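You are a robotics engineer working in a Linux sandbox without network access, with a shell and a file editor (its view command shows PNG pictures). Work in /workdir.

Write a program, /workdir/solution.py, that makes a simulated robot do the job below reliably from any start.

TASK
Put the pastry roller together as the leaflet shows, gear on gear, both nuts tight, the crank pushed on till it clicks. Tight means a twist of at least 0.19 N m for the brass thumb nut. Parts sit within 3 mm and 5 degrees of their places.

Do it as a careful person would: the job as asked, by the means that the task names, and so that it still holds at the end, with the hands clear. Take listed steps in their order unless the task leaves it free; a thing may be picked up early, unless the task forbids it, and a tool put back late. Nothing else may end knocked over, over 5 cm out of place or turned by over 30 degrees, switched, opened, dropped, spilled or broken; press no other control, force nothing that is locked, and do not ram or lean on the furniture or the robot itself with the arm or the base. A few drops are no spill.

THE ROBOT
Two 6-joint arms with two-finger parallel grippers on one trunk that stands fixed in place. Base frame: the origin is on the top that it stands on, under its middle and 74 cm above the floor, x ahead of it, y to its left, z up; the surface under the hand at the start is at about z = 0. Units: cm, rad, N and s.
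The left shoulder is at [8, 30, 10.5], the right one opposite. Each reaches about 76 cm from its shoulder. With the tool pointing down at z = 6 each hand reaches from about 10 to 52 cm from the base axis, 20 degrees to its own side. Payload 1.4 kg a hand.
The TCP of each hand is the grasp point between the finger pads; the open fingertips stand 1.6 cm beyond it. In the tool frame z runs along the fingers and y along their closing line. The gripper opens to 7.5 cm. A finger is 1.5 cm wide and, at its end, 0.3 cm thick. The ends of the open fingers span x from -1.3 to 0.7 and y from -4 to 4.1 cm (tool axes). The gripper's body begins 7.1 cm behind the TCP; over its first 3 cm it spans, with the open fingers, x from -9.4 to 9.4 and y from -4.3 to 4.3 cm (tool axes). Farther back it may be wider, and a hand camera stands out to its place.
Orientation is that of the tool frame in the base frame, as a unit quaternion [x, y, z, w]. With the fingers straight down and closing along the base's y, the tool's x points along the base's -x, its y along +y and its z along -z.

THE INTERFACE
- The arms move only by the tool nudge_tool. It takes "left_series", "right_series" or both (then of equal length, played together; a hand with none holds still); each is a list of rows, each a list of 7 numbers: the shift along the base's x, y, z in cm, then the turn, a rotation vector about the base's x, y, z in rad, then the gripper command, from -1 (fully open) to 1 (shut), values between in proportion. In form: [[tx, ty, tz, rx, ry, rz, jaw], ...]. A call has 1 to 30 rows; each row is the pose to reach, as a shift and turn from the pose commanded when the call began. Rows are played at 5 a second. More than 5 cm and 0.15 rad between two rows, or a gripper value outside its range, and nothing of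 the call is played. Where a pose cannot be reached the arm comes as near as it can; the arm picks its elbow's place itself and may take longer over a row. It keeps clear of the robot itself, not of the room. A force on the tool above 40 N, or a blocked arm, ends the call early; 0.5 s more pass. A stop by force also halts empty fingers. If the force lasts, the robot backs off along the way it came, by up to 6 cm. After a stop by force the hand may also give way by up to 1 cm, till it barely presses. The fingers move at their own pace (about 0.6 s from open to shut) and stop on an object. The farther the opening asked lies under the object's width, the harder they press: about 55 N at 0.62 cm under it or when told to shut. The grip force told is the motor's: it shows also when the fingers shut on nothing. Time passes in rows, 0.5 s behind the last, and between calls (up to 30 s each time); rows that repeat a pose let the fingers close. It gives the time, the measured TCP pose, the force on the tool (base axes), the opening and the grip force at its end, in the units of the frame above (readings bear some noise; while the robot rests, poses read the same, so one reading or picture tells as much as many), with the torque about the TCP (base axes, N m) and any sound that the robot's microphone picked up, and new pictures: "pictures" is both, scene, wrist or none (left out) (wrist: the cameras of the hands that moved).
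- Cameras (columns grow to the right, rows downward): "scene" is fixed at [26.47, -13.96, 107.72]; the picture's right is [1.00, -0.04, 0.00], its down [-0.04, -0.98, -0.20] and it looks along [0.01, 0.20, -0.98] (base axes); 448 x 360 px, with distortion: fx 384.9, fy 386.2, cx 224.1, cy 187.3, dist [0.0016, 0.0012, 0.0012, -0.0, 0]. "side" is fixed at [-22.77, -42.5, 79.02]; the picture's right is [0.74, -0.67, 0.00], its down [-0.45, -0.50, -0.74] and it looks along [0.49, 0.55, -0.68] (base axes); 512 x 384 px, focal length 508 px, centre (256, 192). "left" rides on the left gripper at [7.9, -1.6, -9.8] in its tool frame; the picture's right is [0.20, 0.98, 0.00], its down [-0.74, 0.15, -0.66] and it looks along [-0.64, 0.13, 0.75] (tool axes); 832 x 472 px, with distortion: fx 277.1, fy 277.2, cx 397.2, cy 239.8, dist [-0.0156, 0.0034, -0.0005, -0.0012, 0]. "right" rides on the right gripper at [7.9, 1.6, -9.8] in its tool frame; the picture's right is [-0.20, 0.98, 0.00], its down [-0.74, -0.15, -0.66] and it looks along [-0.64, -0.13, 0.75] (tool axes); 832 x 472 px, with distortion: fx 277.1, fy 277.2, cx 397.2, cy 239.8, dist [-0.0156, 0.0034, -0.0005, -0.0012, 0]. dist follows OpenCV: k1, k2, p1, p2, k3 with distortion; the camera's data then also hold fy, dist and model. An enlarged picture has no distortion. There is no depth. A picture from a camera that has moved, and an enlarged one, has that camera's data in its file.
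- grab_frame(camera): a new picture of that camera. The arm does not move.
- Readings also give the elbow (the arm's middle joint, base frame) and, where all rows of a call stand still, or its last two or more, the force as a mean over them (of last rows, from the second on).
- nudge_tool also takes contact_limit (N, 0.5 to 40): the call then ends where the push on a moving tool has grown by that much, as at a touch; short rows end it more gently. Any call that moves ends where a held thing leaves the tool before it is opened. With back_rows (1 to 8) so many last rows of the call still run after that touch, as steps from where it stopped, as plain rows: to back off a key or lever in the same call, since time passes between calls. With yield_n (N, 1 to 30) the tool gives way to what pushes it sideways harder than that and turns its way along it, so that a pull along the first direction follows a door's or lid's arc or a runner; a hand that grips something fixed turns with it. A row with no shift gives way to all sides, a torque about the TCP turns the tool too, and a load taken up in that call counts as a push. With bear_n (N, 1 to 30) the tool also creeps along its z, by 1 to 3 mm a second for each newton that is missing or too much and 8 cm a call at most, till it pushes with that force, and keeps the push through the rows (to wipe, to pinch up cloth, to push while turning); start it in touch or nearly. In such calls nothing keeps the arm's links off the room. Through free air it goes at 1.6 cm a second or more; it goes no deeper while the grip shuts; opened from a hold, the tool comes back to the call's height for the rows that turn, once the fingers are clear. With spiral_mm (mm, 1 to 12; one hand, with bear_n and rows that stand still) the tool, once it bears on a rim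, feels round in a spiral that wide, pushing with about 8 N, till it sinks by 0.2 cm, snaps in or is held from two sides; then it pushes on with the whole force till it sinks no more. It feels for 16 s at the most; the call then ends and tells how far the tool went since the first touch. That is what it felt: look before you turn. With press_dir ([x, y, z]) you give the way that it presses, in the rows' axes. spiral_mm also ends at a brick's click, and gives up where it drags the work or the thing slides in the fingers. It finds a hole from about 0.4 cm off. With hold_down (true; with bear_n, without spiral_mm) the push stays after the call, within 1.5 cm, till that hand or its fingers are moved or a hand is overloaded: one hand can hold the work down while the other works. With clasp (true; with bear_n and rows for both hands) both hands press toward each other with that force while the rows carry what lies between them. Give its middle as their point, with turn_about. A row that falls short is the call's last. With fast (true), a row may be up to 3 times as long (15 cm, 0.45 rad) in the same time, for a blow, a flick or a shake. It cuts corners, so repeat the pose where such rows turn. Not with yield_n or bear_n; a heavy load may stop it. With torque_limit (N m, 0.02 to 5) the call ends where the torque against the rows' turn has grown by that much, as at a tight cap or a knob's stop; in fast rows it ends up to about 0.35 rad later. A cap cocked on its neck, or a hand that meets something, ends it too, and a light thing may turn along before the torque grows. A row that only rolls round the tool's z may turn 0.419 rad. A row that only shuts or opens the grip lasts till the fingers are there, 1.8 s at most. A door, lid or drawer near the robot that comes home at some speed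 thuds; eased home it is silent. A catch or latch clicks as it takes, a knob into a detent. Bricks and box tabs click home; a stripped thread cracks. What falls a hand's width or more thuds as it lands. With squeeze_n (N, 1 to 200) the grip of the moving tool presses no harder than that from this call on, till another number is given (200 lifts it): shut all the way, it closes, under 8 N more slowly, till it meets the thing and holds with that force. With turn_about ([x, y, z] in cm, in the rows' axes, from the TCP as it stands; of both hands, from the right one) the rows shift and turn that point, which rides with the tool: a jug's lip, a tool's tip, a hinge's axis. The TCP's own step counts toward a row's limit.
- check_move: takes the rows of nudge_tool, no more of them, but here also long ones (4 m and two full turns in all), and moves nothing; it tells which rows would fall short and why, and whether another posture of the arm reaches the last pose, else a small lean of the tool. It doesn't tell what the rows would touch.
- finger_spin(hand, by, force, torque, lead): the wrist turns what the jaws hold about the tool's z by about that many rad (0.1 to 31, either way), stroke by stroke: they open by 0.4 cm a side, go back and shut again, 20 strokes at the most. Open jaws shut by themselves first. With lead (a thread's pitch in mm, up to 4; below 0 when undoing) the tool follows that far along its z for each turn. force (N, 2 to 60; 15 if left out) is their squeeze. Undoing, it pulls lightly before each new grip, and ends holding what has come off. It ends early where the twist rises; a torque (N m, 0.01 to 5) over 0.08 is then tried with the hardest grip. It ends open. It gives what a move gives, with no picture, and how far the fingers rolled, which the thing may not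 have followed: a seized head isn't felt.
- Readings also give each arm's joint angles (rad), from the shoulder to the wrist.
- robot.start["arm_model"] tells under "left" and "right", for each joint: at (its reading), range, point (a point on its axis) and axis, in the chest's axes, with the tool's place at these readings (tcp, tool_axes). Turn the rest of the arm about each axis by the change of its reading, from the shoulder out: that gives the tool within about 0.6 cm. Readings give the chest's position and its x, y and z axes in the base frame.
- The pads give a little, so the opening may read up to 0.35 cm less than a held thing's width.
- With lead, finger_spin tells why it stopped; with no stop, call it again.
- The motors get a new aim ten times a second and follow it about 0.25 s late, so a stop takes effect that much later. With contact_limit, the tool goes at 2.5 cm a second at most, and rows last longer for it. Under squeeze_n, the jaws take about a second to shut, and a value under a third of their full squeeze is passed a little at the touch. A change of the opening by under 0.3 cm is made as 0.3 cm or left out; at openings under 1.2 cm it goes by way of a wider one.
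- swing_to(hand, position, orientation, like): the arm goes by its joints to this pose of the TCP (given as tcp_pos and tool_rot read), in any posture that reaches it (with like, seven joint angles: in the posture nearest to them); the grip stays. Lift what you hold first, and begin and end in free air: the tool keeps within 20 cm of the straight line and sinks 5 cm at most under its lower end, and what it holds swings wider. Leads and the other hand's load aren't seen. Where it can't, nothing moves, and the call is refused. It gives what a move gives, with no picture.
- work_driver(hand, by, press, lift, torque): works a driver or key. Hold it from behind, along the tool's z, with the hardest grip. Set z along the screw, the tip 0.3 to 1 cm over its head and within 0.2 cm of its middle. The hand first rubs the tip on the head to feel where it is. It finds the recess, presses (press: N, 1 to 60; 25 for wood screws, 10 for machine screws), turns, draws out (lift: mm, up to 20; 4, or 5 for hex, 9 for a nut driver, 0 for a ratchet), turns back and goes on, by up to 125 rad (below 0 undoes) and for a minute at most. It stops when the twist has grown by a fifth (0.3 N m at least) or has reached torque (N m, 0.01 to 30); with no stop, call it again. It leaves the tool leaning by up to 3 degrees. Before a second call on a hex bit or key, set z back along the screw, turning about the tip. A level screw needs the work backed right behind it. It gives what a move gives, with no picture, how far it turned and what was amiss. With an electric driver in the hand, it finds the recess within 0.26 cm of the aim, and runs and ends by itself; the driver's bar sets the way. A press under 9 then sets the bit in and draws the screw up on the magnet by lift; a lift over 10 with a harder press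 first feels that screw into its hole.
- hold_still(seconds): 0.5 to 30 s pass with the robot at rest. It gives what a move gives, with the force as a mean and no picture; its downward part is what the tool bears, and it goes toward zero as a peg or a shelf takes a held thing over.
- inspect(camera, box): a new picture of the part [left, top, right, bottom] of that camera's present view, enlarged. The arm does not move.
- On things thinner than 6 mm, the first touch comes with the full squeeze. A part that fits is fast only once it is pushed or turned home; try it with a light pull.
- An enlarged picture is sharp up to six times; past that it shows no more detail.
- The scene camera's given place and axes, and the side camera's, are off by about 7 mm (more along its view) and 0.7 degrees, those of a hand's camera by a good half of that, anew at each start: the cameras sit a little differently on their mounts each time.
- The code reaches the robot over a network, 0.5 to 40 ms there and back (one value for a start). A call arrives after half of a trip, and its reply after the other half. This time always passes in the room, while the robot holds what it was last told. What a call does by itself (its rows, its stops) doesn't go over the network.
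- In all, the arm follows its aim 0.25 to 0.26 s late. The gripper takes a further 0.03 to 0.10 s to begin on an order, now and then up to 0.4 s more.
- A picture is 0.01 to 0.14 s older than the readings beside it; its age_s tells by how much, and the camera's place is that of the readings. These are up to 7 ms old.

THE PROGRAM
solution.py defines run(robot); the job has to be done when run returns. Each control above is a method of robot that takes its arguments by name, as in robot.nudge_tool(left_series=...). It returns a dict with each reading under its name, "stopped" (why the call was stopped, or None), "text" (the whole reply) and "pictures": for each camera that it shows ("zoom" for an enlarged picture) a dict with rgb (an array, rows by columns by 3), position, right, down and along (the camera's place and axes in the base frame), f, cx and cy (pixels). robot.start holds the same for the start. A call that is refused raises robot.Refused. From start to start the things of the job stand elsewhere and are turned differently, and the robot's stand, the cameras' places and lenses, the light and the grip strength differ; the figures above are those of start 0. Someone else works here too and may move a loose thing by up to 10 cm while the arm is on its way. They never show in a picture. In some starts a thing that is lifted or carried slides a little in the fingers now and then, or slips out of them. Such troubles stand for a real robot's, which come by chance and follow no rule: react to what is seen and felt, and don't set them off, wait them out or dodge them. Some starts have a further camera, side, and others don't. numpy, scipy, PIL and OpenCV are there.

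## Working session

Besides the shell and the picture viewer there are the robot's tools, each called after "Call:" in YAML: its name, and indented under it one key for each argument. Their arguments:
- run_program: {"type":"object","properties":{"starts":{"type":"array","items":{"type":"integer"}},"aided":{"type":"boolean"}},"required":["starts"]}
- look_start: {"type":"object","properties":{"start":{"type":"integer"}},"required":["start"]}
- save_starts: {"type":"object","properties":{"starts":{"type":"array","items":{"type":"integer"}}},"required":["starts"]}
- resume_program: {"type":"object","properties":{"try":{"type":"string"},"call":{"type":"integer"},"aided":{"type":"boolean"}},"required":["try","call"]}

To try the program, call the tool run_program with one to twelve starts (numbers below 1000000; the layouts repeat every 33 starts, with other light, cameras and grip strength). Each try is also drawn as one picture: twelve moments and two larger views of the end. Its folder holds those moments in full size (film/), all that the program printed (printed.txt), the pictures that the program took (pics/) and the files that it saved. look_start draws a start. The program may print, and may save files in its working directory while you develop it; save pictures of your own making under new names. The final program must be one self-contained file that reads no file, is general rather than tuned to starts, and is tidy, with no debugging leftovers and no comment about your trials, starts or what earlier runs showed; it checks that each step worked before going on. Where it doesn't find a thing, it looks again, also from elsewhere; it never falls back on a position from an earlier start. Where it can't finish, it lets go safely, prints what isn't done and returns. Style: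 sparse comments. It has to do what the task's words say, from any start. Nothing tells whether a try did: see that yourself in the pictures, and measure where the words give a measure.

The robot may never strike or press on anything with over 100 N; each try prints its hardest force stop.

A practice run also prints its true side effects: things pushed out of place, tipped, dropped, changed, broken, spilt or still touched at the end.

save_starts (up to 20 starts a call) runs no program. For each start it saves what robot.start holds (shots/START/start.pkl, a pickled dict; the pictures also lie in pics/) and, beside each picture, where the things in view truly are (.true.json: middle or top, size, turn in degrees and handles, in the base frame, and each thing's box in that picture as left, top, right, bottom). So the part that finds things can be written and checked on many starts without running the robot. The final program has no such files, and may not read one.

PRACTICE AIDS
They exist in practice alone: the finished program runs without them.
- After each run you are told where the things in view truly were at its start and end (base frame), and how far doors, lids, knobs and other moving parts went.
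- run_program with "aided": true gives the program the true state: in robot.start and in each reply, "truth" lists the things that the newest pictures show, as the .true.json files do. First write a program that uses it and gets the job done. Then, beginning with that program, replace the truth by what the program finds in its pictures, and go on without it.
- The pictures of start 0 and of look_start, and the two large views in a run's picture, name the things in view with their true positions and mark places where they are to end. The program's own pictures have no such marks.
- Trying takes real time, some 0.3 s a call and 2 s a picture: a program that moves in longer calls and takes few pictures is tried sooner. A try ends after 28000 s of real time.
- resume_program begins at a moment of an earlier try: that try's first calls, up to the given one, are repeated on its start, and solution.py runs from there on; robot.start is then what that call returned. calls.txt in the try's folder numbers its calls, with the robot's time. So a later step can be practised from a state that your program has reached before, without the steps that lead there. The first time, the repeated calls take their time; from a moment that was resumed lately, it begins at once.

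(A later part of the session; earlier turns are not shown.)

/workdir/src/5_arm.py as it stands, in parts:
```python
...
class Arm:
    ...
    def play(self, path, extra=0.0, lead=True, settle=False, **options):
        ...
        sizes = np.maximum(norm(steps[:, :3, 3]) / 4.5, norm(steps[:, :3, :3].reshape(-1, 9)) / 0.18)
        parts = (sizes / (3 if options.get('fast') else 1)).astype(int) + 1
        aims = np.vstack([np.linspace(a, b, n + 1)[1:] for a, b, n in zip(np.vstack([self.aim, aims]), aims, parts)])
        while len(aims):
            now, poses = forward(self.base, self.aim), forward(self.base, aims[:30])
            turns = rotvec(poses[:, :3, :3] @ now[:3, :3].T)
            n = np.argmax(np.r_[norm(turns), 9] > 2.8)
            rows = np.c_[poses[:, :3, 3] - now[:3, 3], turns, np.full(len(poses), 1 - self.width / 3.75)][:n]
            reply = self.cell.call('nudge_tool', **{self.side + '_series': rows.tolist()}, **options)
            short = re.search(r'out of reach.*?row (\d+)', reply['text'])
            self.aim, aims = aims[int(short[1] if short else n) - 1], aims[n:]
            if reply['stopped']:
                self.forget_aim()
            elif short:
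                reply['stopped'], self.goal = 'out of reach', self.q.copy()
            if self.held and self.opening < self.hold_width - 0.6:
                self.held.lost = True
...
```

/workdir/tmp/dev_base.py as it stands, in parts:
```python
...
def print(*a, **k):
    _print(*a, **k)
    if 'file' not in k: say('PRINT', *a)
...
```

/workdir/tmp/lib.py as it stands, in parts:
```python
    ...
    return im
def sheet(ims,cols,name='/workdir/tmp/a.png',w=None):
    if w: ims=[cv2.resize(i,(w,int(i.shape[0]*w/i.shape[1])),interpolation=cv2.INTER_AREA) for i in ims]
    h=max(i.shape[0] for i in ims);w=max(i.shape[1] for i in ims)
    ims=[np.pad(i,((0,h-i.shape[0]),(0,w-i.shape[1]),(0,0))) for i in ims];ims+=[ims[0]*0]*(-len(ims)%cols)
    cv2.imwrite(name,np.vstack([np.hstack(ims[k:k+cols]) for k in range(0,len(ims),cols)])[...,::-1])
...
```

```bash
cd /workdir && cat src/6_cell.py; cat src/3_shapes.py
```

```text
# ---------------------------------------------------------------- the cell

TABLE = (12, 52), (-70, 66)
TRAYS = {'narrow tray': [name for name in ('pressure block', 'cap', 'spacer', 'bearing', 'nut') for _ in range(2)],
         'wide tray': ['short roller', 'short roller', 'crank', 'feed table']}


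def on_table(region):
    return np.clip(region, *np.array(TABLE).T[..., None])


def levelled(T, z=FEET):
    return flat(*T[:2, 3], heading(T), z)


def askew(T):
    return norm(T[2, :2]) > 2 * DEG


class Cell:
    """The arms and what is known of the things on the table."""

    def __init__(self, robot):
        self.robot = robot
        self.arms = [Arm(self, 'left'), Arm(self, 'right')]
        self.frame, self.trays, self.parts, self.fixtures = None, [], [], []
        self.mounted, self.assembly, self.pegs, self.sounds = [], FRAME, [], ''
        self.caution = 1.0  # scales the margins of a grip; less once no good grip was found

    @property
    def spare(self):
        """How much wider than a loose part the fingers open."""
        return 0.7 + 0.8 * self.caution

    def call(self, name, **arguments):
        try:
            reply = getattr(self.robot, name)(**arguments)
        except self.robot.Refused as refusal:
            raise Failed(f'the robot refused: {refusal}') from refusal
        self.sounds += str(reply.get('heard', ''))
        if 'left_tcp_pos' in reply:
            for arm in self.arms:
                arm.take(reply)
        return reply

    def other(self, arm):
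        return self.arms[arm is self.arms[0]]

    def things(self, ignore=()):
        """The model and pose of all that stands on the table."""
        ignore = [None, *ignore] + [arm.held for arm in self.arms] + [part for part in self.parts if part.lost]
        return [(model, np.eye(4)) for model in self.fixtures] + [
            (thing.model, thing.pose) for thing in [self.frame] + self.trays + self.parts if thing not in ignore]

    def floor(self, spots):
        """The height of what lies under spots: the table, a tray or the frame's base."""
        tops = [(tray, TRAY_FLOOR) for tray in self.trays] + [(self.frame, FEET + 1.2)]
        return np.max([thing.covers(spots, 0) * top for thing, top in tops], 0)

    # Calibration: joint offsets, the arms' stands and the cameras' mounts, from the fingers and the frame

    def sight_fingers(self, arm):
        tips = np.array([(0, side * y, z) for side in (-1, 1) for y, z in ((4, 1.6), (5, -3))])
        picture, model = arm.look(apply(arm.tool, tips), 1.2), fingers_model(round(arm.opening, 1))
        picture.camera, picture.hand = arm.given_mount, []
        spread = spread_of(0.4, 0.4 * DEG, arm.mount[:3, 3])
        T = capture([picture], model, np.eye(4), spread, 0.3)
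        T, told, found = fit([picture], model, T, spread, 0.15, np.eye(4))
        if found > 0.5:
            arm.finger_sighting = inv(arm.given_mount) @ T, weight_of(told, 0.04, 0.3 * DEG)
            arm.width = 0.0

    def sight_frame(self, picture):
        """Looks for the frame in one picture whose camera may be some degrees off."""
        picture.arm.update(picture)
        known = picture.arm.sightings
        region = np.add.outer(self.frame.pose[:2, 3], (-6, 6)) if known else TABLE
        results = [(0, None, None)]
        for T in ([self.frame.pose] if known else []) + search([picture], KINDS['frame'], region, 4, lambda _: FEET):
            spread = spread_of(0.4, 2.5 * DEG, (inv(T) @ picture.camera)[:3, 3]) + spread_of(0.5, 1.5 * DEG)
            T = capture([picture], FRAME, T, spread, 0.7, 400)
            for reach in (0.7, 0.3):
                T, told, found = fit([picture], FRAME, T, 16 * spread, reach)
            results.append((found * min(1, evidence(picture, FRAME, T[None], 0.2)[2, 0] / 0.6), T, told))
            if known and results[-1][0] > 0.5:
                break
        picture.cache.clear()
        found, T, told = max(results, key=lambda result: result[0])
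        if found > 0.45:
            picture.arm.sightings.append((picture.q, inv(picture.camera) @ T, weight_of(told, 0.04, 0.12 * DEG)))
            self.frame = self.frame or Thing(KINDS['frame'], T)
            self.calibrate()

    def calibrate(self):
        def misses(x):
            rows = []
            for arm, errors in zip(self.arms, x[:36].reshape(2, 18)):
                arm.calibrate(errors)
                rows.append((errors - ERROR_MEANS) / ERROR_SIZES)
                rows.append((arm.pose_at(inverse(np.eye(4), HOME)) - arm.base @ HOME)[:3, 3] / 0.12)
                if arm.finger_sighting:
                    rows.append(arm.finger_sighting[1] @ twist(inv(arm.mount @ arm.finger_sighting[0])))
                if arm.sightings:
                    q, seen, weights = map(np.array, zip(*arm.sightings))
                    off = twist(inv(arm.pose_at(q) @ arm.mount @ seen) @ flat(*x[36:], FEET))
                    rows.append(np.einsum('nij,nj->ni', weights, off).ravel())
            return np.concatenate(rows)

        x = np.r_[self.arms[0].errors, self.arms[1].errors, self.frame.pose[:2, 3], heading(self.frame.pose)]
        for loss in ('soft_l1', 'cauchy'):
            x = least_squares(misses, x, loss=loss, f_scale=2, x_scale='jac', max_nfev=25).x
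        self.frame.pose = flat(*x[36:], FEET)
        misses(x)

    # Survey

    def survey(self):
        self.trays, self.parts, self.fixtures = [], [], [TRUNK, UNSEEN]
        for arm in self.arms:
            arm.line(shift(0, 0, max(2, 22 - arm.tool[2, 3])) @ arm.tool, 2.5)
        for arm in self.arms:
            arm.park()
        pictures = self.look_over(0.2 if self.arms[0].used else 0)
        if not self.frame:
            raise Failed('the frame was not found')
        for arm in self.arms:
            for _ in range(12):
                if len(arm.sightings) < 6 or not arm.finger_sighting:
                    arm.face(thinned(self.frame.points, 30), 24, 38, 0.4)
                    if not arm.finger_sighting:
                        self.sight_fingers(arm)
                    self.sight_frame(arm.look(self.frame.points if arm.sightings else None, 2))
            arm.park()
            if len(arm.sightings) < 4:
                raise Failed(f'the {arm.side} camera could not make out the frame')
        for picture in pictures:
            picture.arm.update(picture)
        self.find_parts(pictures)
        self.fixtures = [TRUNK, FAR_SIDE]
        self.tell_rollers_apart()

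    def look_over(self, variety):
        pictures = []
        for arm in self.arms:
            for y in (48, 26, 6):
                spots = grid((18, 50), (y - 18, y + 19), 6) * [1, arm.sign]
                arm.face(np.c_[spots, np.ones(len(spots))], 34, 48, variety)
                if not arm.finger_sighting:
                    self.sight_fingers(arm)
                    arm.play(arm.goal, settle=True)
                pictures.append(arm.look())
            arm.park()
        for picture in pictures[::-1]:
            self.sight_frame(picture)
        return pictures

    def nearer(self, point):
        return min(self.arms, key=lambda arm: norm(arm.stand[:2, 3] - point[:2]))

    def view(self, region, count, near=30):
        """Pictures of a region of the table from fresh viewpoints."""
        spots = grid(*region, near / 6)
        points = np.vstack([np.c_[spots, np.full(len(spots), z)] for z in (0, 5)])
        arm, pictures = self.nearer(region.mean(1)), []
        self.other(arm).park()
        for _ in range(count):
            arm.face(points, near, 1.5 * near, 0.08)
            pictures.append(arm.look(points, near / 10))
        return pictures

    def find_tray(self, pictures, name):
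        """The tray best borne out by its looks and by the first of its contents; or None."""
        known, telling = [self.frame] + self.trays, KINDS[TRAYS[name][0]]
        trays = locate(pictures, KINDS[name], ((22, 44), TABLE[1]), 5, lambda _: 0, known, blur=0.5)
        if not trays:
            return None
        region = around(np.vstack([tray.points for tray in trays]), 0)
        parts = locate(pictures, telling, region, 4, lambda _: TRAY_FLOOR, known, blur=0.5)
        say('trays', [(t.centre[:2], round(t.score, 2)) for t in trays + parts])
        return likeliest(pictures, [tray for tray in trays if parts and tray.covers(parts[0].centre)] or trays)

    def find_parts(self, overviews):
        for name, contents in TRAYS.items():
            tray = self.find_tray(overviews, name)
            region = around(tray.points, 0) if tray else np.array(TABLE)
            pictures, wanted = self.view(region, 2), list(contents)
            say('tray', tray and (tray.centre, round(tray.score, 2)))
            if tray:
                spread = lying(tray.pose, 0.7, 2 * DEG, 0.1)
                tray.pose = levelled(fit(pictures, tray.model, tray.pose, spread, 0.7)[0], 0)
                self.trays.append(tray)
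            for margin, least in ((0, 1), (1, 0.95), (2, 0.9), (4, LIKELY), (12, LIKELY), (40, LIKELY)):
                region = on_table(region + [-margin, margin])
                if margin:
                    pictures = self.view(region, 2) + (overviews if margin > 10 else [])
                for kind in map(KINDS.get, list(wanted)):
                    part = self.find(kind, pictures, region + [-2, 2], [kind.rests], [self.frame])
                    if part and part.score > least:
                        self.parts.append(part)
                        wanted.remove(kind.name)
                if not wanted:
                    break
            else:
                raise Failed(f'not found: {", ".join(wanted)}')

    def tell_rollers_apart(self):
        rollers, signs = [part for part in self.parts if part.kind.name == 'short roller'], np.zeros(2)
        ends = around(np.vstack([apply(part.pose, AXLE_END.points) for part in rollers]), 3)
        for _ in range(3):
            for picture, (i, part) in itertools.product(self.view(ends, 2, 20), enumerate(rollers)):
                T = fit([picture], part.model, part.pose, lying(part.pose, 0.3, DEG), 0.4)[0]
                signs[i] += fit([picture], AXLE_END, T, spread_of(0.04, 0.1 * DEG), 0.08)[2]
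            say('rollers', signs)
            if np.ptp(signs) > 0.5:
                break
        longer, self.pegs = rollers[signs.argmax()], [(PEGS, part.pose) for part in rollers]
        longer.kind, longer.model = KINDS['long roller'], LONG_ROLLER

    def find(self, kind, pictures, region, groups, taken, **options):
        """The likeliest part of a kind that is not known yet, lying in one of the groups of rests; or None."""
        taken = taken + [part for part in self.parts if not part.lost]
        most = max(3, int(3 + 2 * kind.model.radius) // len(groups))
        things = [thing for rests in groups
                  for thing in locate(pictures, kind, region, most, self.floor, taken, rests, **options)]
        say('found', kind.name, [(t.centre, t.pose[2, :3].round(1), round(float(t.score), 2)) for t in sorted(things, key=lambda t: -t.score)[:1 + 4 * (len(groups) > 1)]])
        return likeliest(pictures, things)

    def confirm(self, part, pictures):
        """Whether a loose part lies about where it was; if so, its pose is refined."""
        for picture in pictures:
            picture.blockers = self.things([part])
            picture.explain([other for other in self.parts if other is not part and not other.lost])
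        spread = lying(part.pose, 0.4, 0.5 / part.model.radius, 0.15, 0.4 * DEG)
        starts = [capture(pictures, part.model, part.pose, spread, blur, 400, 400) for blur in (0.3, 0.12)]
        T, found = best_fit(pictures, part.model, starts, spread, 0.17, part.pose)
        score = merit(pictures, part.model, T[None], 0.25)[0]
        say('confirm', part.kind.name, round(found, 2), round(score, 2), twist(inv(part.pose) @ T))
        for picture in pictures:
            picture.blockers = []
        part.lost = found < 0.22 or found + score < LIKELY
        part.pose = part.pose if part.lost else T
        return not part.lost

    def make_out(self, part, pictures, region):
        """Looks for a lost part in pictures, then from close by to tell how it lies."""
        kind = part.kind
        groups, taken = [kind.rests] + [[T] for T in kind.falls], [self.frame] * (kind.colour == 'green')
        if thing := self.find(kind, pictures, region, groups, taken):
            part.pose, part.lost, region = thing.pose, False, around(thing.points, 1)
            pictures = self.view(region, 2, 11 + 2 * kind.model.radius ** 0.9)
            part.lost = True
            if thing := self.find(kind, pictures, region, groups, taken, blur=0.2, tilt=3 * DEG):
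                part.pose, part.lost = thing.pose, False

    def find_again(self, part):
        """Looks for a lost part round its last place, then farther off; checks its neighbours on the way."""
        last = part.centre[:2]
        tiles = sorted(grid((21, 45), (-55, 56), 22), key=lambda tile: norm(tile - last))
        for centre in [last, last, *tiles]:
            region = on_table(centre[:, None] + [-13, 13])
            pictures = self.view(region, 2)
            for other in self.parts:
                if other.seat is None and not other.lost and norm(other.centre[:2] - centre) < 10:
                    self.confirm(other, pictures)
            self.make_out(part, pictures, region)
            if not part.lost:
                return
        raise Failed(f'the {part.kind.name} was not found again')

    def find_lost(self):
        """Finds the parts that are lost, and sets the height of loose ones by what they lie on."""
        for part in 6 * self.parts:
            if part.lost:
                self.find_again(part)
        for part in self.parts:
            rise = self.floor(part.centre) - part.points[:, 2].min()
            if part.seat is None and rise > -0.9:
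                part.pose = shift(0, 0, rise) @ part.pose

    def place_frame(self, T):
        self.frame.pose = T
        for part in self.mounted:
            part.pose = T @ part.seat

    def join(self, part, seat):
        """Notes where in the frame a part sits; None if it is loose."""
        part.seat, self.assembly = seat, Model(0.2).add(FRAME, np.eye(4))
        self.mounted = [part for part in self.parts if part.seat is not None]
        for part in self.mounted:
            self.assembly.add(part.model, part.seat, part.model is not CAP)
        self.assembly.gathered()
        self.place_frame(self.frame.pose)

    def fit_frame(self, pictures, prior, spread, reach, blockers=()):
        """The frame's pose by all that is mounted, and the share of edges found."""
        for picture in pictures:
            picture.blockers = self.things([self.frame, *self.mounted]) + [(part.model, part.pose) for part in blockers]
            picture.explain(blockers)
        starts = [self.frame.pose]
        if reach > 0.2:
            starts.append(capture(pictures, self.assembly, prior, spread, reach, 300, 600))
        T, found = best_fit(pictures, self.assembly, starts, spread, reach, prior)
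        say('see_frame', [round(found, 2)], twist(inv(self.frame.pose) @ T) * [1, 1, 1, 57, 57, 57])
        return T, found

    def see_frame(self, pictures):
        """Whether the frame stands about where it was; if so, its pose is refined."""
        spread = lying(self.frame.pose, 0.8, 4 * DEG, 0.25, (0.5 if self.mounted else 2) * DEG)
        T, found = self.fit_frame(pictures, self.frame.pose, spread, 0.55)
        if found > 0.3:
            self.place_frame(T if askew(T) else levelled(T))
        return found > 0.3

    def find_frame(self):
        last = self.frame.pose
        for margin in (0, 8, 14):
            region = around(apply(last, FRAME.points), margin)
            pictures = self.view(region, 2 if margin else 1)
            others = locate(pictures, KINDS['frame'], region, 3, lambda _: FEET) if margin else []
            for T in [thing.pose for thing in others] + [last]:
                self.place_frame(T)
                if self.see_frame(pictures):
                    return
        raise Failed('the frame was not found again')


# The frame's own axes: x toward the crank, y away from the feed table.
CHEEK, SLOT, POST_TOP, STUD_TOP, STUD = 8.5, 2.0, 12.9, 15.35, 4.5
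FEET, TRAY_FLOOR = 0.3, 0.4


def frame_model():
    m = Model(0.3, 'green').box((-10.5, 10.5), (-7, 7), (0, 1.2))
    for side in (-1, 1):
        x = side * CHEEK
        m.box((x - 0.8, x + 0.8), (-1.4, 5.4), (1, 5.9))
        m.rod((x, -0.5, 12.5), (x, -0.5, 14.2), 0.29, 'steel').rod((x, STUD, 12.5), (x, STUD, 15.3), 0.28, 'steel')
        for k in (-1, 1):
            m.box((x - 0.8, x + 0.8), (SLOT + 1.3 * k, SLOT + 3.4 * k), (5.8, POST_TOP))
            m.box((5 * side + 0.26 * k, 5 * side + 0.63 * k), (-6.37, -1.63), (1, 2.23))
            m.box((5 * side - 0.63, 5 * side + 0.63), (2 * k - 4, 2.37 * k - 4), (1, 2.23))
    return m.done(0.04)


def block_model(colour, height, notch):
    m = Model(0.12, colour)
    for xs, y in (((-1.35, -0.86), 1.7), ((-0.87, 0.87), 1.26), ((0.86, 1.35), 1.7)):
        m.box(xs, (-y, y), (0, height - notch))
        for k in (-1, 1) if notch else ():
            m.box(xs, (0.56 * k, y * k), (height - notch - 0.01, height))
    return m.done(0.02)


def roller_model(end):
    m = Model(0.25, 'steel').rod((-6.85, 0, 0), (6.85, 0, 0), 1.8).rod((-7.05, 0, 0), (7.05, 0, 0), 1.6)
    return m.rod((-11.02, 0, 0), (end, 0, 0), 0.49).rod((-11, 0, 0), (-10.2, 0, 0), 1.85, 'black').done()


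def crank_model():
    m = Model(0.12, 'green').rod((0, 0, 0), (2.35, 0, 0), 1.1).box((1.77, 2.27), (0, 4.95), (-0.62, 0.62))
    m.rod((2.82, 4.41, 0), (6.63, 4.41, 0), 1.1, 'wood').rod((2.43, 4.41, 0), (7.04, 4.41, 0), 0.7, 'wood')
    return m.ring(0 * X, -X, 0.68).done()


def tray_model(length, width):
    m = Model(0.8, 'steel').box((-length, length), (-width, width), (0, TRAY_FLOOR))
    for k in (-1, 1):
        m.box((k * length, k * (length - 0.6)), (-width, width), (0.1, 1.2))
        m.box((-length, length), (k * width, k * (width - 0.6)), (0.1, 1.2))
    return m.done()


@functools.cache
def fingers_model(opening):
    """Both fingers in the tool's frame."""
    m = Model(0.3, 'black', halo=0.12, contour=True)
    cuts = ((1.6, (-0.61, 0.62), (0, 0.27)), (-1.09, (-2.93, 0.62), (0.065, 0.76)),
            (-4, (-4.78, 0.64), (0.135, 1.95)), (-7.1, (-9.3, 0.72), (0.2, 3.1)))
    for side in (-1, 1):
        faces = [[(x, side * (opening / 2 + y), z) for x in xs for y in ys] for z, xs, ys in cuts]
        for near, far in zip(faces, faces[1:]):
            m.convex(near + far)
    m.done()
    m.edges = m.edges[m.edges[:, 2] > -3.8]
    return m


def camera_model(mount):
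    m = Model(0.8).rod((-3, 0, -12), mount[:3, 3] - 1.2 * mount[:3, 2], 0.6)
    return m.convex(apply(mount, np.array(list(itertools.product((-1.4, 1.4), (-1.4, 1.4), (-2.7, 0)))))).done()


PALM = Model(0.8, halo=0.4).box((-9.4, 1), (-4.3, 4.3), (-8.8, -7.1)).box((-9.2, -6), (-2, 2), (-11.2, -8))
PALM.rod((-4.4, 0, -8), (-4.4, 0, -20), 3.3).box((-9.4, 1), (-4.3, 4.3), (-7.2, -6.25)).done()
FRAME = frame_model()
BEARING = block_model('brass', 1.8, 1.12)
SPACER = block_model('black', 3.8, 1.1)
PRESSURE = block_model('red', 1.44, 0)
CAP = Model(0.12, 'green').box((-0.9, 0.9), (-3.5, 3.5), (0, 1.1))
CAP.ring(2.5 * Y + 1.1 * Z, Z, 0.37).ring(-2.5 * Y + 1.1 * Z, Z, 0.37).done(0.01)
NUT = Model(0.1, 'brass').rod((0, 0, 0.5), (0, 0, 1.6), 1.275).rod((0, 0, 0), (0, 0, 0.6), 0.7)
NUT.ring(1.6 * Z, Z, 0.33).ring(0 * Z, -Z, 0.42).done()
LONG_ROLLER, SHORT_ROLLER = roller_model(12.4), roller_model(10.0)
AXLE_END = Model(0.1).rod((10.4, 0, 0), (12.4, 0, 0), 0.49).done()
PEGS = Model(0.5).box((-6, -3), (-2, 2), (-1.8, -0.9)).box((3, 6), (-2, 2), (-1.8, -0.9)).done()  # round a roller
FEED_TABLE = Model(0.2).box((-6, 6), (-2.1, 2.1), (6.5, 7.5), 'grey')
FEED_TABLE.box((-5.2, -4.8), (-1.93, 1.93), (0, 6.6)).box((4.8, 5.2), (-1.93, 1.93), (0, 6.6)).done(0.01)
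CRANK = crank_model()
ARM_LINKS = {0: Model(1.5).rod((0, 0, 0), (0, 0, 14), 5).done(),
             1: Model(1.5).rod((0, 0, 0), (0, 0, 29), 4.2).done(),
             2: Model(1.5).rod((1, 0, 6), (26.5, 0, 6), 3.8).rod((0, 0, -2), (3, 0, 8), 5).done(),
             3: Model(1.2).rod((7.4, 0, -3.4), (7.4, 0, 6.5), 3.3).rod((0, 0, 0), (7.4, 0, 3), 3.6).done()}
TRUNK = Model(1.5).rod((0.5, 0, 0), (0.5, 0, 6), 4.8).rod((0.5, 0, 6), (-20, 0, 60), 2.5)
TRUNK.box((2.3, 9.7), (20, 40), (0, 2)).box((2.3, 9.7), (-40, -20), (0, 2)).done()
FAR_SIDE = Model(3).convex([(x, y, z) for x, z in ((50, 0), (70, 0), (68, 28)) for y in (-70, 70)]).done()
UNSEEN = Model(3).box((17, 70), (-70, 70), (0, 16)).box((47, 70), (-70, 70), (0, 26)).done()


def turns(axis, degrees):
    return turn(axis, np.array(degrees) * DEG)


def grips(yaws, spot, leans=range(-30, 31, 10)):
    """Tool poses from above. spot: where the fingertips pinch, toward the camera and up."""
    return np.array([turn(Z, yaw * DEG) @ shift(-spot[0], 0, spot[1]) @ turn(Y, np.pi + lean * DEG) @ shift(0, 0, -1)
                     for yaw in yaws for lean in leans])


def pinches(point, axis, width, shallow=0.0):
    """Tool poses all round a closing axis through a point, each with the width between the fingers."""
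    angles = np.add.outer(range(0, 360, 90), (-38, -20, 0, 20, 38)).ravel()
    first = pose(np.array([np.cross(axis, spokes(axis, 1)[0]), axis, spokes(axis, 1)[0]]).T, point)
    tools = first @ turns(Y, angles) @ turns(Z, (0, 180))[:, None] @ shift(0, 0, -1 - shallow)
    return [(tool, width) for tool in np.vstack(tools)]


def resting(model, poses):
    """The poses, each raised or lowered till the model stands on z = 0."""
    return shift(-apply(poses, np.vstack(model.corners))[..., 2].min(-1)[..., None] * Z) @ poses


class Kind:
    """A sort of thing. anchor: a point of a telling colour; period: of its turn about z; rests: how it lies."""

    def __init__(self, name, model, colour, anchor, step, period, rests=(0,)):
        self.name, self.model, self.colour, self.anchor, self.step = name, model, colour, anchor, step
        self.period, self.rests, self.falls = period, resting(model, turns(X, rests)), []

    def handled(self, width, grips, twins, weight=0.3):
        """width: between the fingers; twins: turns that leave it as good in its seat."""
        self.width, self.grips, self.twins, self.weight = width, grips, twins, weight
        return self

    def tipping(self, about_x, about_y, *pinches):
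        """How else it can lie after a fall, and how it can be taken then."""
        self.falls = [resting(self.model, turn(axis, angle * DEG))
                      for axis, angles in ((X, about_x), (Y, about_y)) for angle in angles]
        self.pinches, self.spans = map(np.array, zip(*itertools.chain(*pinches)))
        return self

    def apart(self, A, B):
        """About how far the surface moves from one pose to the other, symmetry aside."""
        M = inv(A) @ B
        swing = abs((heading(M) + self.period / 2) % self.period - self.period / 2) if self.period else 0
        return norm(apply(M, self.model.centre[None])[0] - self.model.centre) + self.model.radius * (
            swing + norm(M[:3, 2] - Z))


class Thing:
    def __init__(self, kind, T, score=0.0):
        self.kind, self.model, self.pose, self.score = kind, kind.model, T, score
        self.seat, self.lost, self.awkward = None, False, False

    @property
    def centre(self):
        return apply(self.pose, self.model.centre[None])[0]

    @property
    def points(self):
        return apply(self.pose, self.model.points)

    @property
    def tipped(self):
        return len(self.kind.falls) > 0 and self.pose[2, 2] < 0.9

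    def covers(self, spots, margin=0.3):
        """Whether spots lie within its footprint."""
        sides = ConvexHull(self.points[:, :2]).equations
        return (spots[..., :2] @ sides[:, :2].T + sides[:, 2]).max(-1) < margin


def block_kind(name, model, colour, anchor, spot, middle, shallow, falls=(90, 180)):
    holds = grips((90, 270), spot, range(-30, 41, 10))
    return Kind(name, model, colour, anchor, 0.4, np.pi).handled(2.7, holds, HALF_TURNS).tipping(
        falls, (90,), pinches(middle * Z, X, 2.7, shallow), pinches(middle * Z, Y, 3.4, shallow))


def roller_kind(name, model):
    holds = np.vstack([grips((0, 180), (ahead, -0.4), range(-20, 21, 10)) for ahead in (0, 2.8)])
    return Kind(name, model, 'black', (-10.6, 0, 0.8), 0.5, 2 * np.pi).handled(
        3.6, holds, turns(X, range(-30, 31, 10)), 3)


HALF_TURNS = turns(Z, (0, 180))
KINDS = {kind.name: kind for kind in (
    Kind('frame', FRAME, 'green', (0, 0, 1.2), 1.2, 2 * np.pi),
    Kind('narrow tray', tray_model(15, 11), 'steel', (0, 0, 0.4), 1.5, np.pi),
    Kind('wide tray', tray_model(15, 14), 'steel', (0, 0, 0.4), 1.5, np.pi),
    block_kind('bearing', BEARING, 'brass', (0, 0.9, 1.4), (0.63, 1.1), 0.9, 0.3),
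    block_kind('spacer', SPACER, 'black', (0, 0, 2.5), (0.2, 2.3), 1.6, 0),
    block_kind('pressure block', PRESSURE, 'red', (0, 0, 1.1), (0.1, 1.25), 0.72, 0.5, (90,)),
    roller_kind('long roller', LONG_ROLLER),
    roller_kind('short roller', SHORT_ROLLER),
    Kind('feed table', FEED_TABLE, 'grey', (0, 0, 7.3), 0.8, np.pi)
    .handled(4.2, np.vstack([grips((0, 180), (ahead, 6.3)) for ahead in (0, 2.5)]), HALF_TURNS, 1)
    .tipping((91.5, 180), (), *[pinches((0, y, 7), Z, 1.0) for y in (-0.8, 0.8)],
             *[pinches((x, 0, 1.5), X, 0.4) for x in (-5, 5)]),
    Kind('cap', CAP, 'green', (0, 0, 0.9), 0.4, np.pi)
    .handled(1.8, grips((90, 270), (0.1, 0.95)), HALF_TURNS)
    .tipping((), (90,), pinches(0.55 * Z, Y, 7.0, 0.65), pinches(0.55 * Z, X, 1.8, 0.65)),
    Kind('nut', NUT, 'brass', (0.7, 0, 1.3), 0.3, 0)
    .handled(2.56, grips(range(0, 360, 30), (0, 0.9), [-14]), turns(Z, range(0, 360, 15)))
    .tipping((40, 90, 180), (), *[pinches(1.05 * Z, axis, 2.56, 0.55) for axis in rot(np.outer((0, 1, 2), Z)) @ X]),
    Kind('crank', CRANK, 'green', (1.2, 0, 0.5), 0.4, 2 * np.pi, (0, 180))
    .handled(2.2, np.vstack(shift(4.7, 4.4, 0) @ turns(X, (0, 180))[:, None] @ grips((0, 180), (0, 0))),
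             turns(X, range(0, 360, 15))))}


class Seat:
    """A part's place in the frame's axes. It enters depth cm out, and the fingers fit in as far as release cm out."""

    def __init__(self, name, place, depth, release=0.0, out=Z):
        self.kind, self.pose, self.depth, self.release = KINDS[name], shift(place), depth, release
        self.out, self.wait = out, 3.4 if self.kind.width == 2.7 else 1.5


def pair(name, y, z, entry, release=0.0):
    return [Seat(name, (side * CHEEK, y, z), entry - z, release) for side in (-1, 1)]


SEATS = [Seat('feed table', (0, -4, 1.2), 1.03),
         *pair('bearing', SLOT, 5.9, POST_TOP, 1.8),
         Seat('long roller', (0, SLOT, 7.07), POST_TOP + 0.5 - 7.07),
         *pair('spacer', SLOT, 7.7, POST_TOP),
         Seat('short roller', (0, SLOT, 10.9), POST_TOP + 0.5 - 10.9),
         *pair('pressure block', SLOT, 11.5, POST_TOP, 0.8),
         *pair('cap', SLOT, 12.94, STUD_TOP),
         *pair('nut', STUD, 14.04, STUD_TOP, 0.55),
         Seat('crank', (10.7, SLOT, 7.07), 1.6, out=X)]
```

```bash
cd /workdir && sed -n 400,470p runs/037_start160/calls.txt | tr '\n' ';' | sed 's/nudge_tool/n/g' ; python - <<'E'
import glob,cv2,numpy as np,os
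fs=sorted(glob.glob('/workdir/runs/037_start160/pics/*.png'),key=lambda f:int(os.path.basename(f).split('_')[0]))
fs=[f for f in fs if 400<=int(os.path.basename(f).split('_')[0])<=462]
print([os.path.basename(f) for f in fs])
ims=[]
for f in fs[-20:]:
    im=cv2.imread(f);k=min(380/im.shape[1],300/im.shape[0]);im=cv2.resize(im,None,fx=k,fy=k)
    c=np.zeros((300,380,3),np.uint8);c[:im.shape[0],:im.shape[1]]=im[:300,:380]
    cv2.putText(c,os.path.basename(f),(3,14),0,.5,(0,0,255));ims.append(c)
while len(ims)%5: ims.append(ims[0]*0)
cv2.imwrite('/workdir/tmp/a.png',np.vstack([np.hstack(ims[i:i+5]) for i in range(0,len(ims),5)]))
E
```

```text
400 1051.9 s n;401 1053.9 s n;402 1060.6 s n;403 1061.8 s n;404 1061.8 s inspect;405 1066.3 s n;406 1067.5 s n;407 1067.5 s inspect;408 1069.3 s n;409 1076.0 s n;410 1078.6 s n;411 1078.6 s inspect;412 1078.6 s inspect;413 1083.8 s n;414 1083.8 s inspect;415 1087.6 s n;416 1091.1 s n;417 1094.4 s n;418 1096.3 s n;419 1097.5 s n;420 1098.6 s n;421 1100.2 s n;422 1100.2 s inspect;423 1107.2 s n;424 1111.7 s n;425 1111.7 s inspect;426 1117.9 s n;427 1120.2 s n;428 1124.4 s n;429 1126.5 s n;430 1126.5 s inspect;431 1133.5 s n;432 1136.4 s n;433 1136.4 s inspect;434 1143.2 s n;435 1147.3 s n;436 1149.5 s n;437 1149.5 s inspect;438 1154.2 s n;439 1154.2 s inspect;440 1161.1 s n;441 1162.0 s n;442 1162.9 s n;443 1164.0 s n;444 1168.1 s n;445 1173.7 s n;446 1180.3 s n;447 1181.5 s n;448 1181.5 s inspect;449 1187.2 s n;450 1187.3 s inspect;451 1192.5 s n;452 1192.5 s inspect;453 1198.1 s n;454 1198.2 s inspect;455 1203.4 s n;456 1203.4 s inspect;457 1210.8 s n;458 1217.0 s n;459 1217.0 s inspect;460 1223.0 s n;461 1223.0 s inspect;462 1229.9 s n;463 1235.9 s n;464 1235.9 s inspect;465 1240.8 s n;466 1240.8 s inspect;467 1245.0 s n;468 1251.0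 s n;469 1251.0 s inspect;470 1257.7 s n;['402_zoom.png', '403_zoom.png', '405_zoom.png', '414_zoom.png', '416_zoom.png', '419_zoom.png', '424_zoom.png', '425_zoom.png', '427_zoom.png', '435_zoom.png', '437_zoom.png', '440_zoom.png', '444_zoom.png', '453_zoom.png', '456_zoom.png', '460_zoom.png', '461_zoom.png']
```

View /workdir/tmp/a.png

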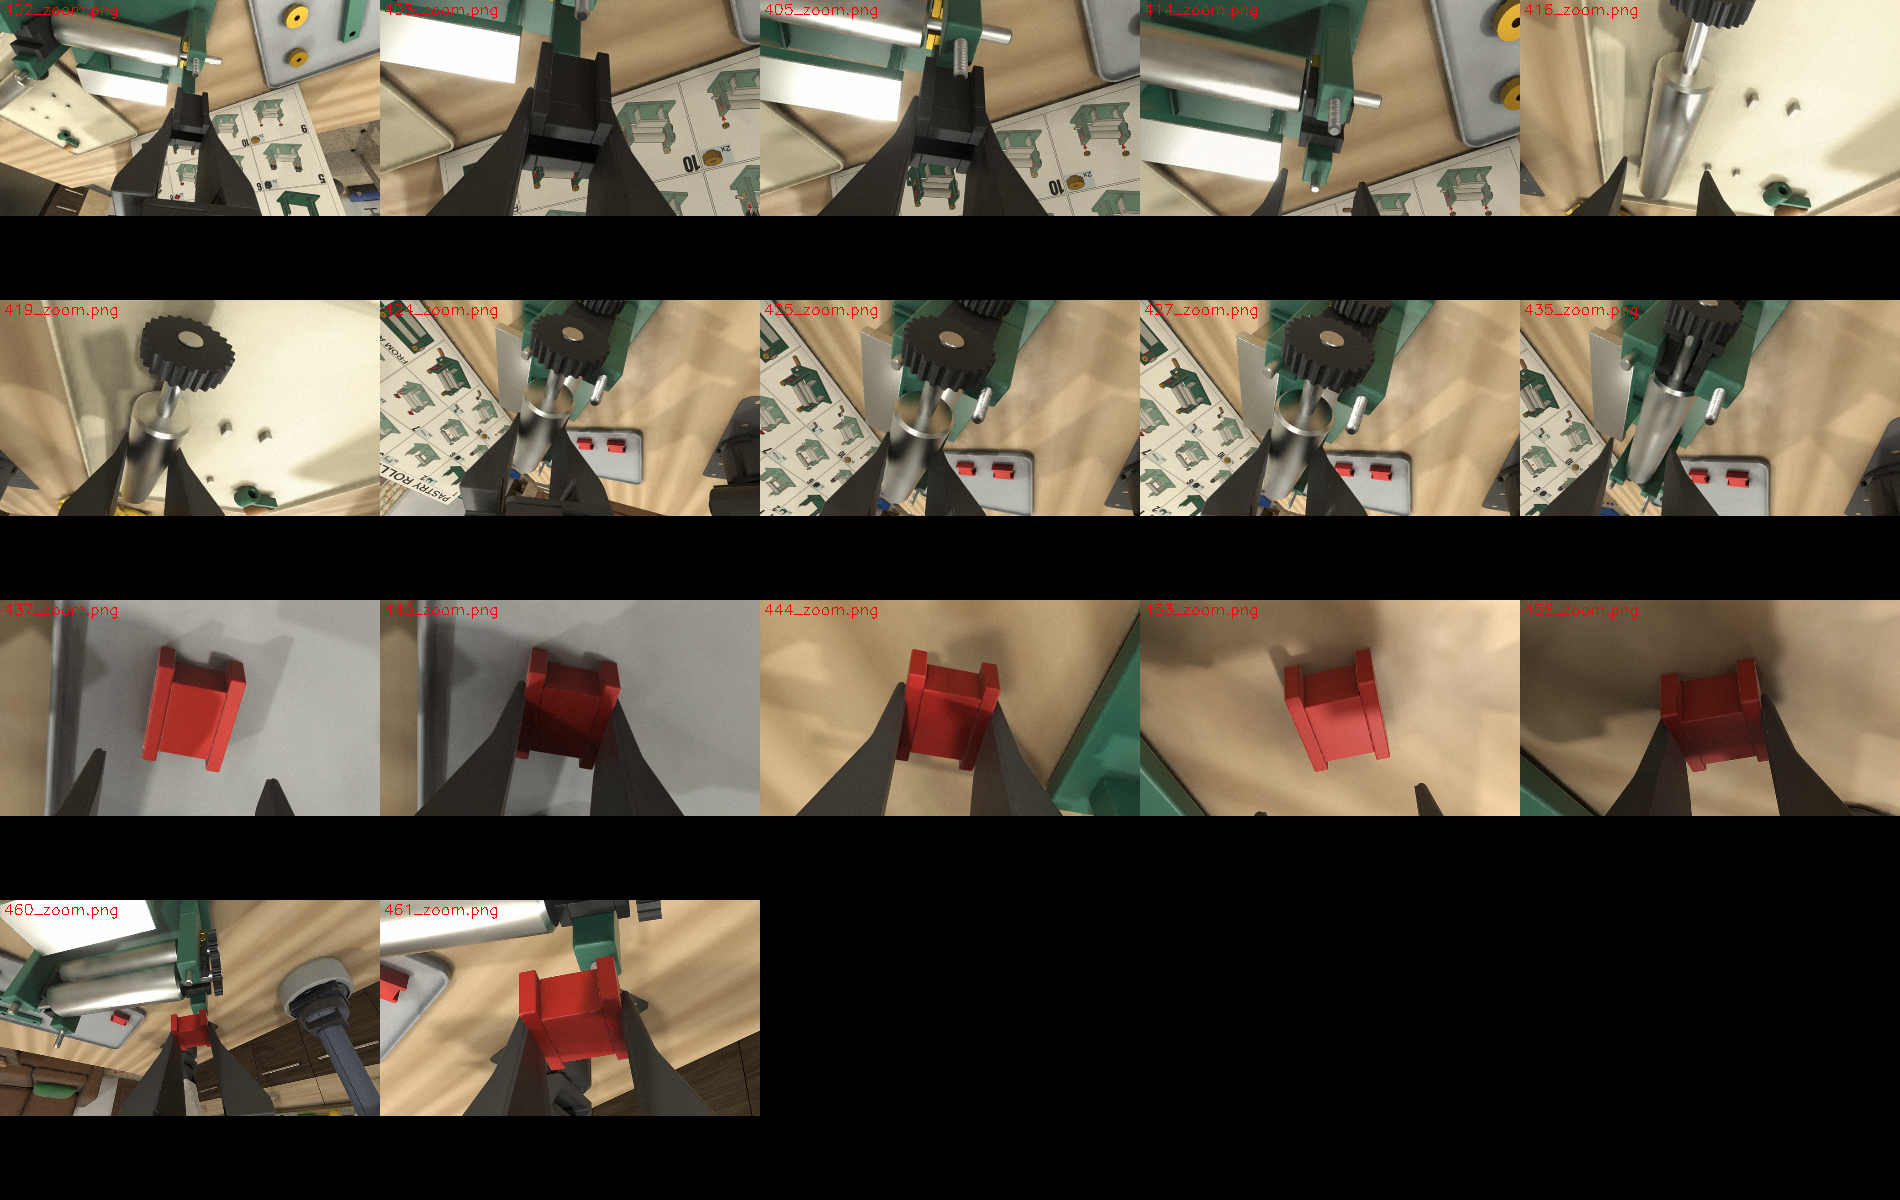

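```bash
cd /workdir && cat > tmp/pv.py <<'E'
import glob,cv2,numpy as np,os,sys
run,a,b=sys.argv[1],int(sys.argv[2]),int(sys.argv[3]);W=int(sys.argv[4]) if len(sys.argv)>4 else 470;n=1900//W;H=W*57//100
fs=sorted(glob.glob(f'/workdir/runs/{run}/pics/*.png'),key=lambda f:int(os.path.basename(f).split('_')[0]))
fs=[f for f in fs if a<=int(os.path.basename(f).split('_')[0])<=b]
ims=[]
for f in fs[:20]:
    im=cv2.imread(f);k=min(W/im.shape[1],H/im.shape[0]);im=cv2.resize(im,None,fx=k,fy=k)
    c=np.zeros((H,W,3),np.uint8);c[:im.shape[0],:im.shape[1]]=im[:H,:W]
    cv2.putText(c,os.path.basename(f),(3,14),0,.5,(255,0,0));ims.append(c)
while len(ims)%n: ims.append(ims[0]*0)
cv2.imwrite('/workdir/tmp/a.png',np.vstack([np.hstack(ims[i:i+n]) for i in range(0,len(ims),n)]))
E
python tmp/pv.py 037_start160 462 496 620
```

```text
(no output)
```

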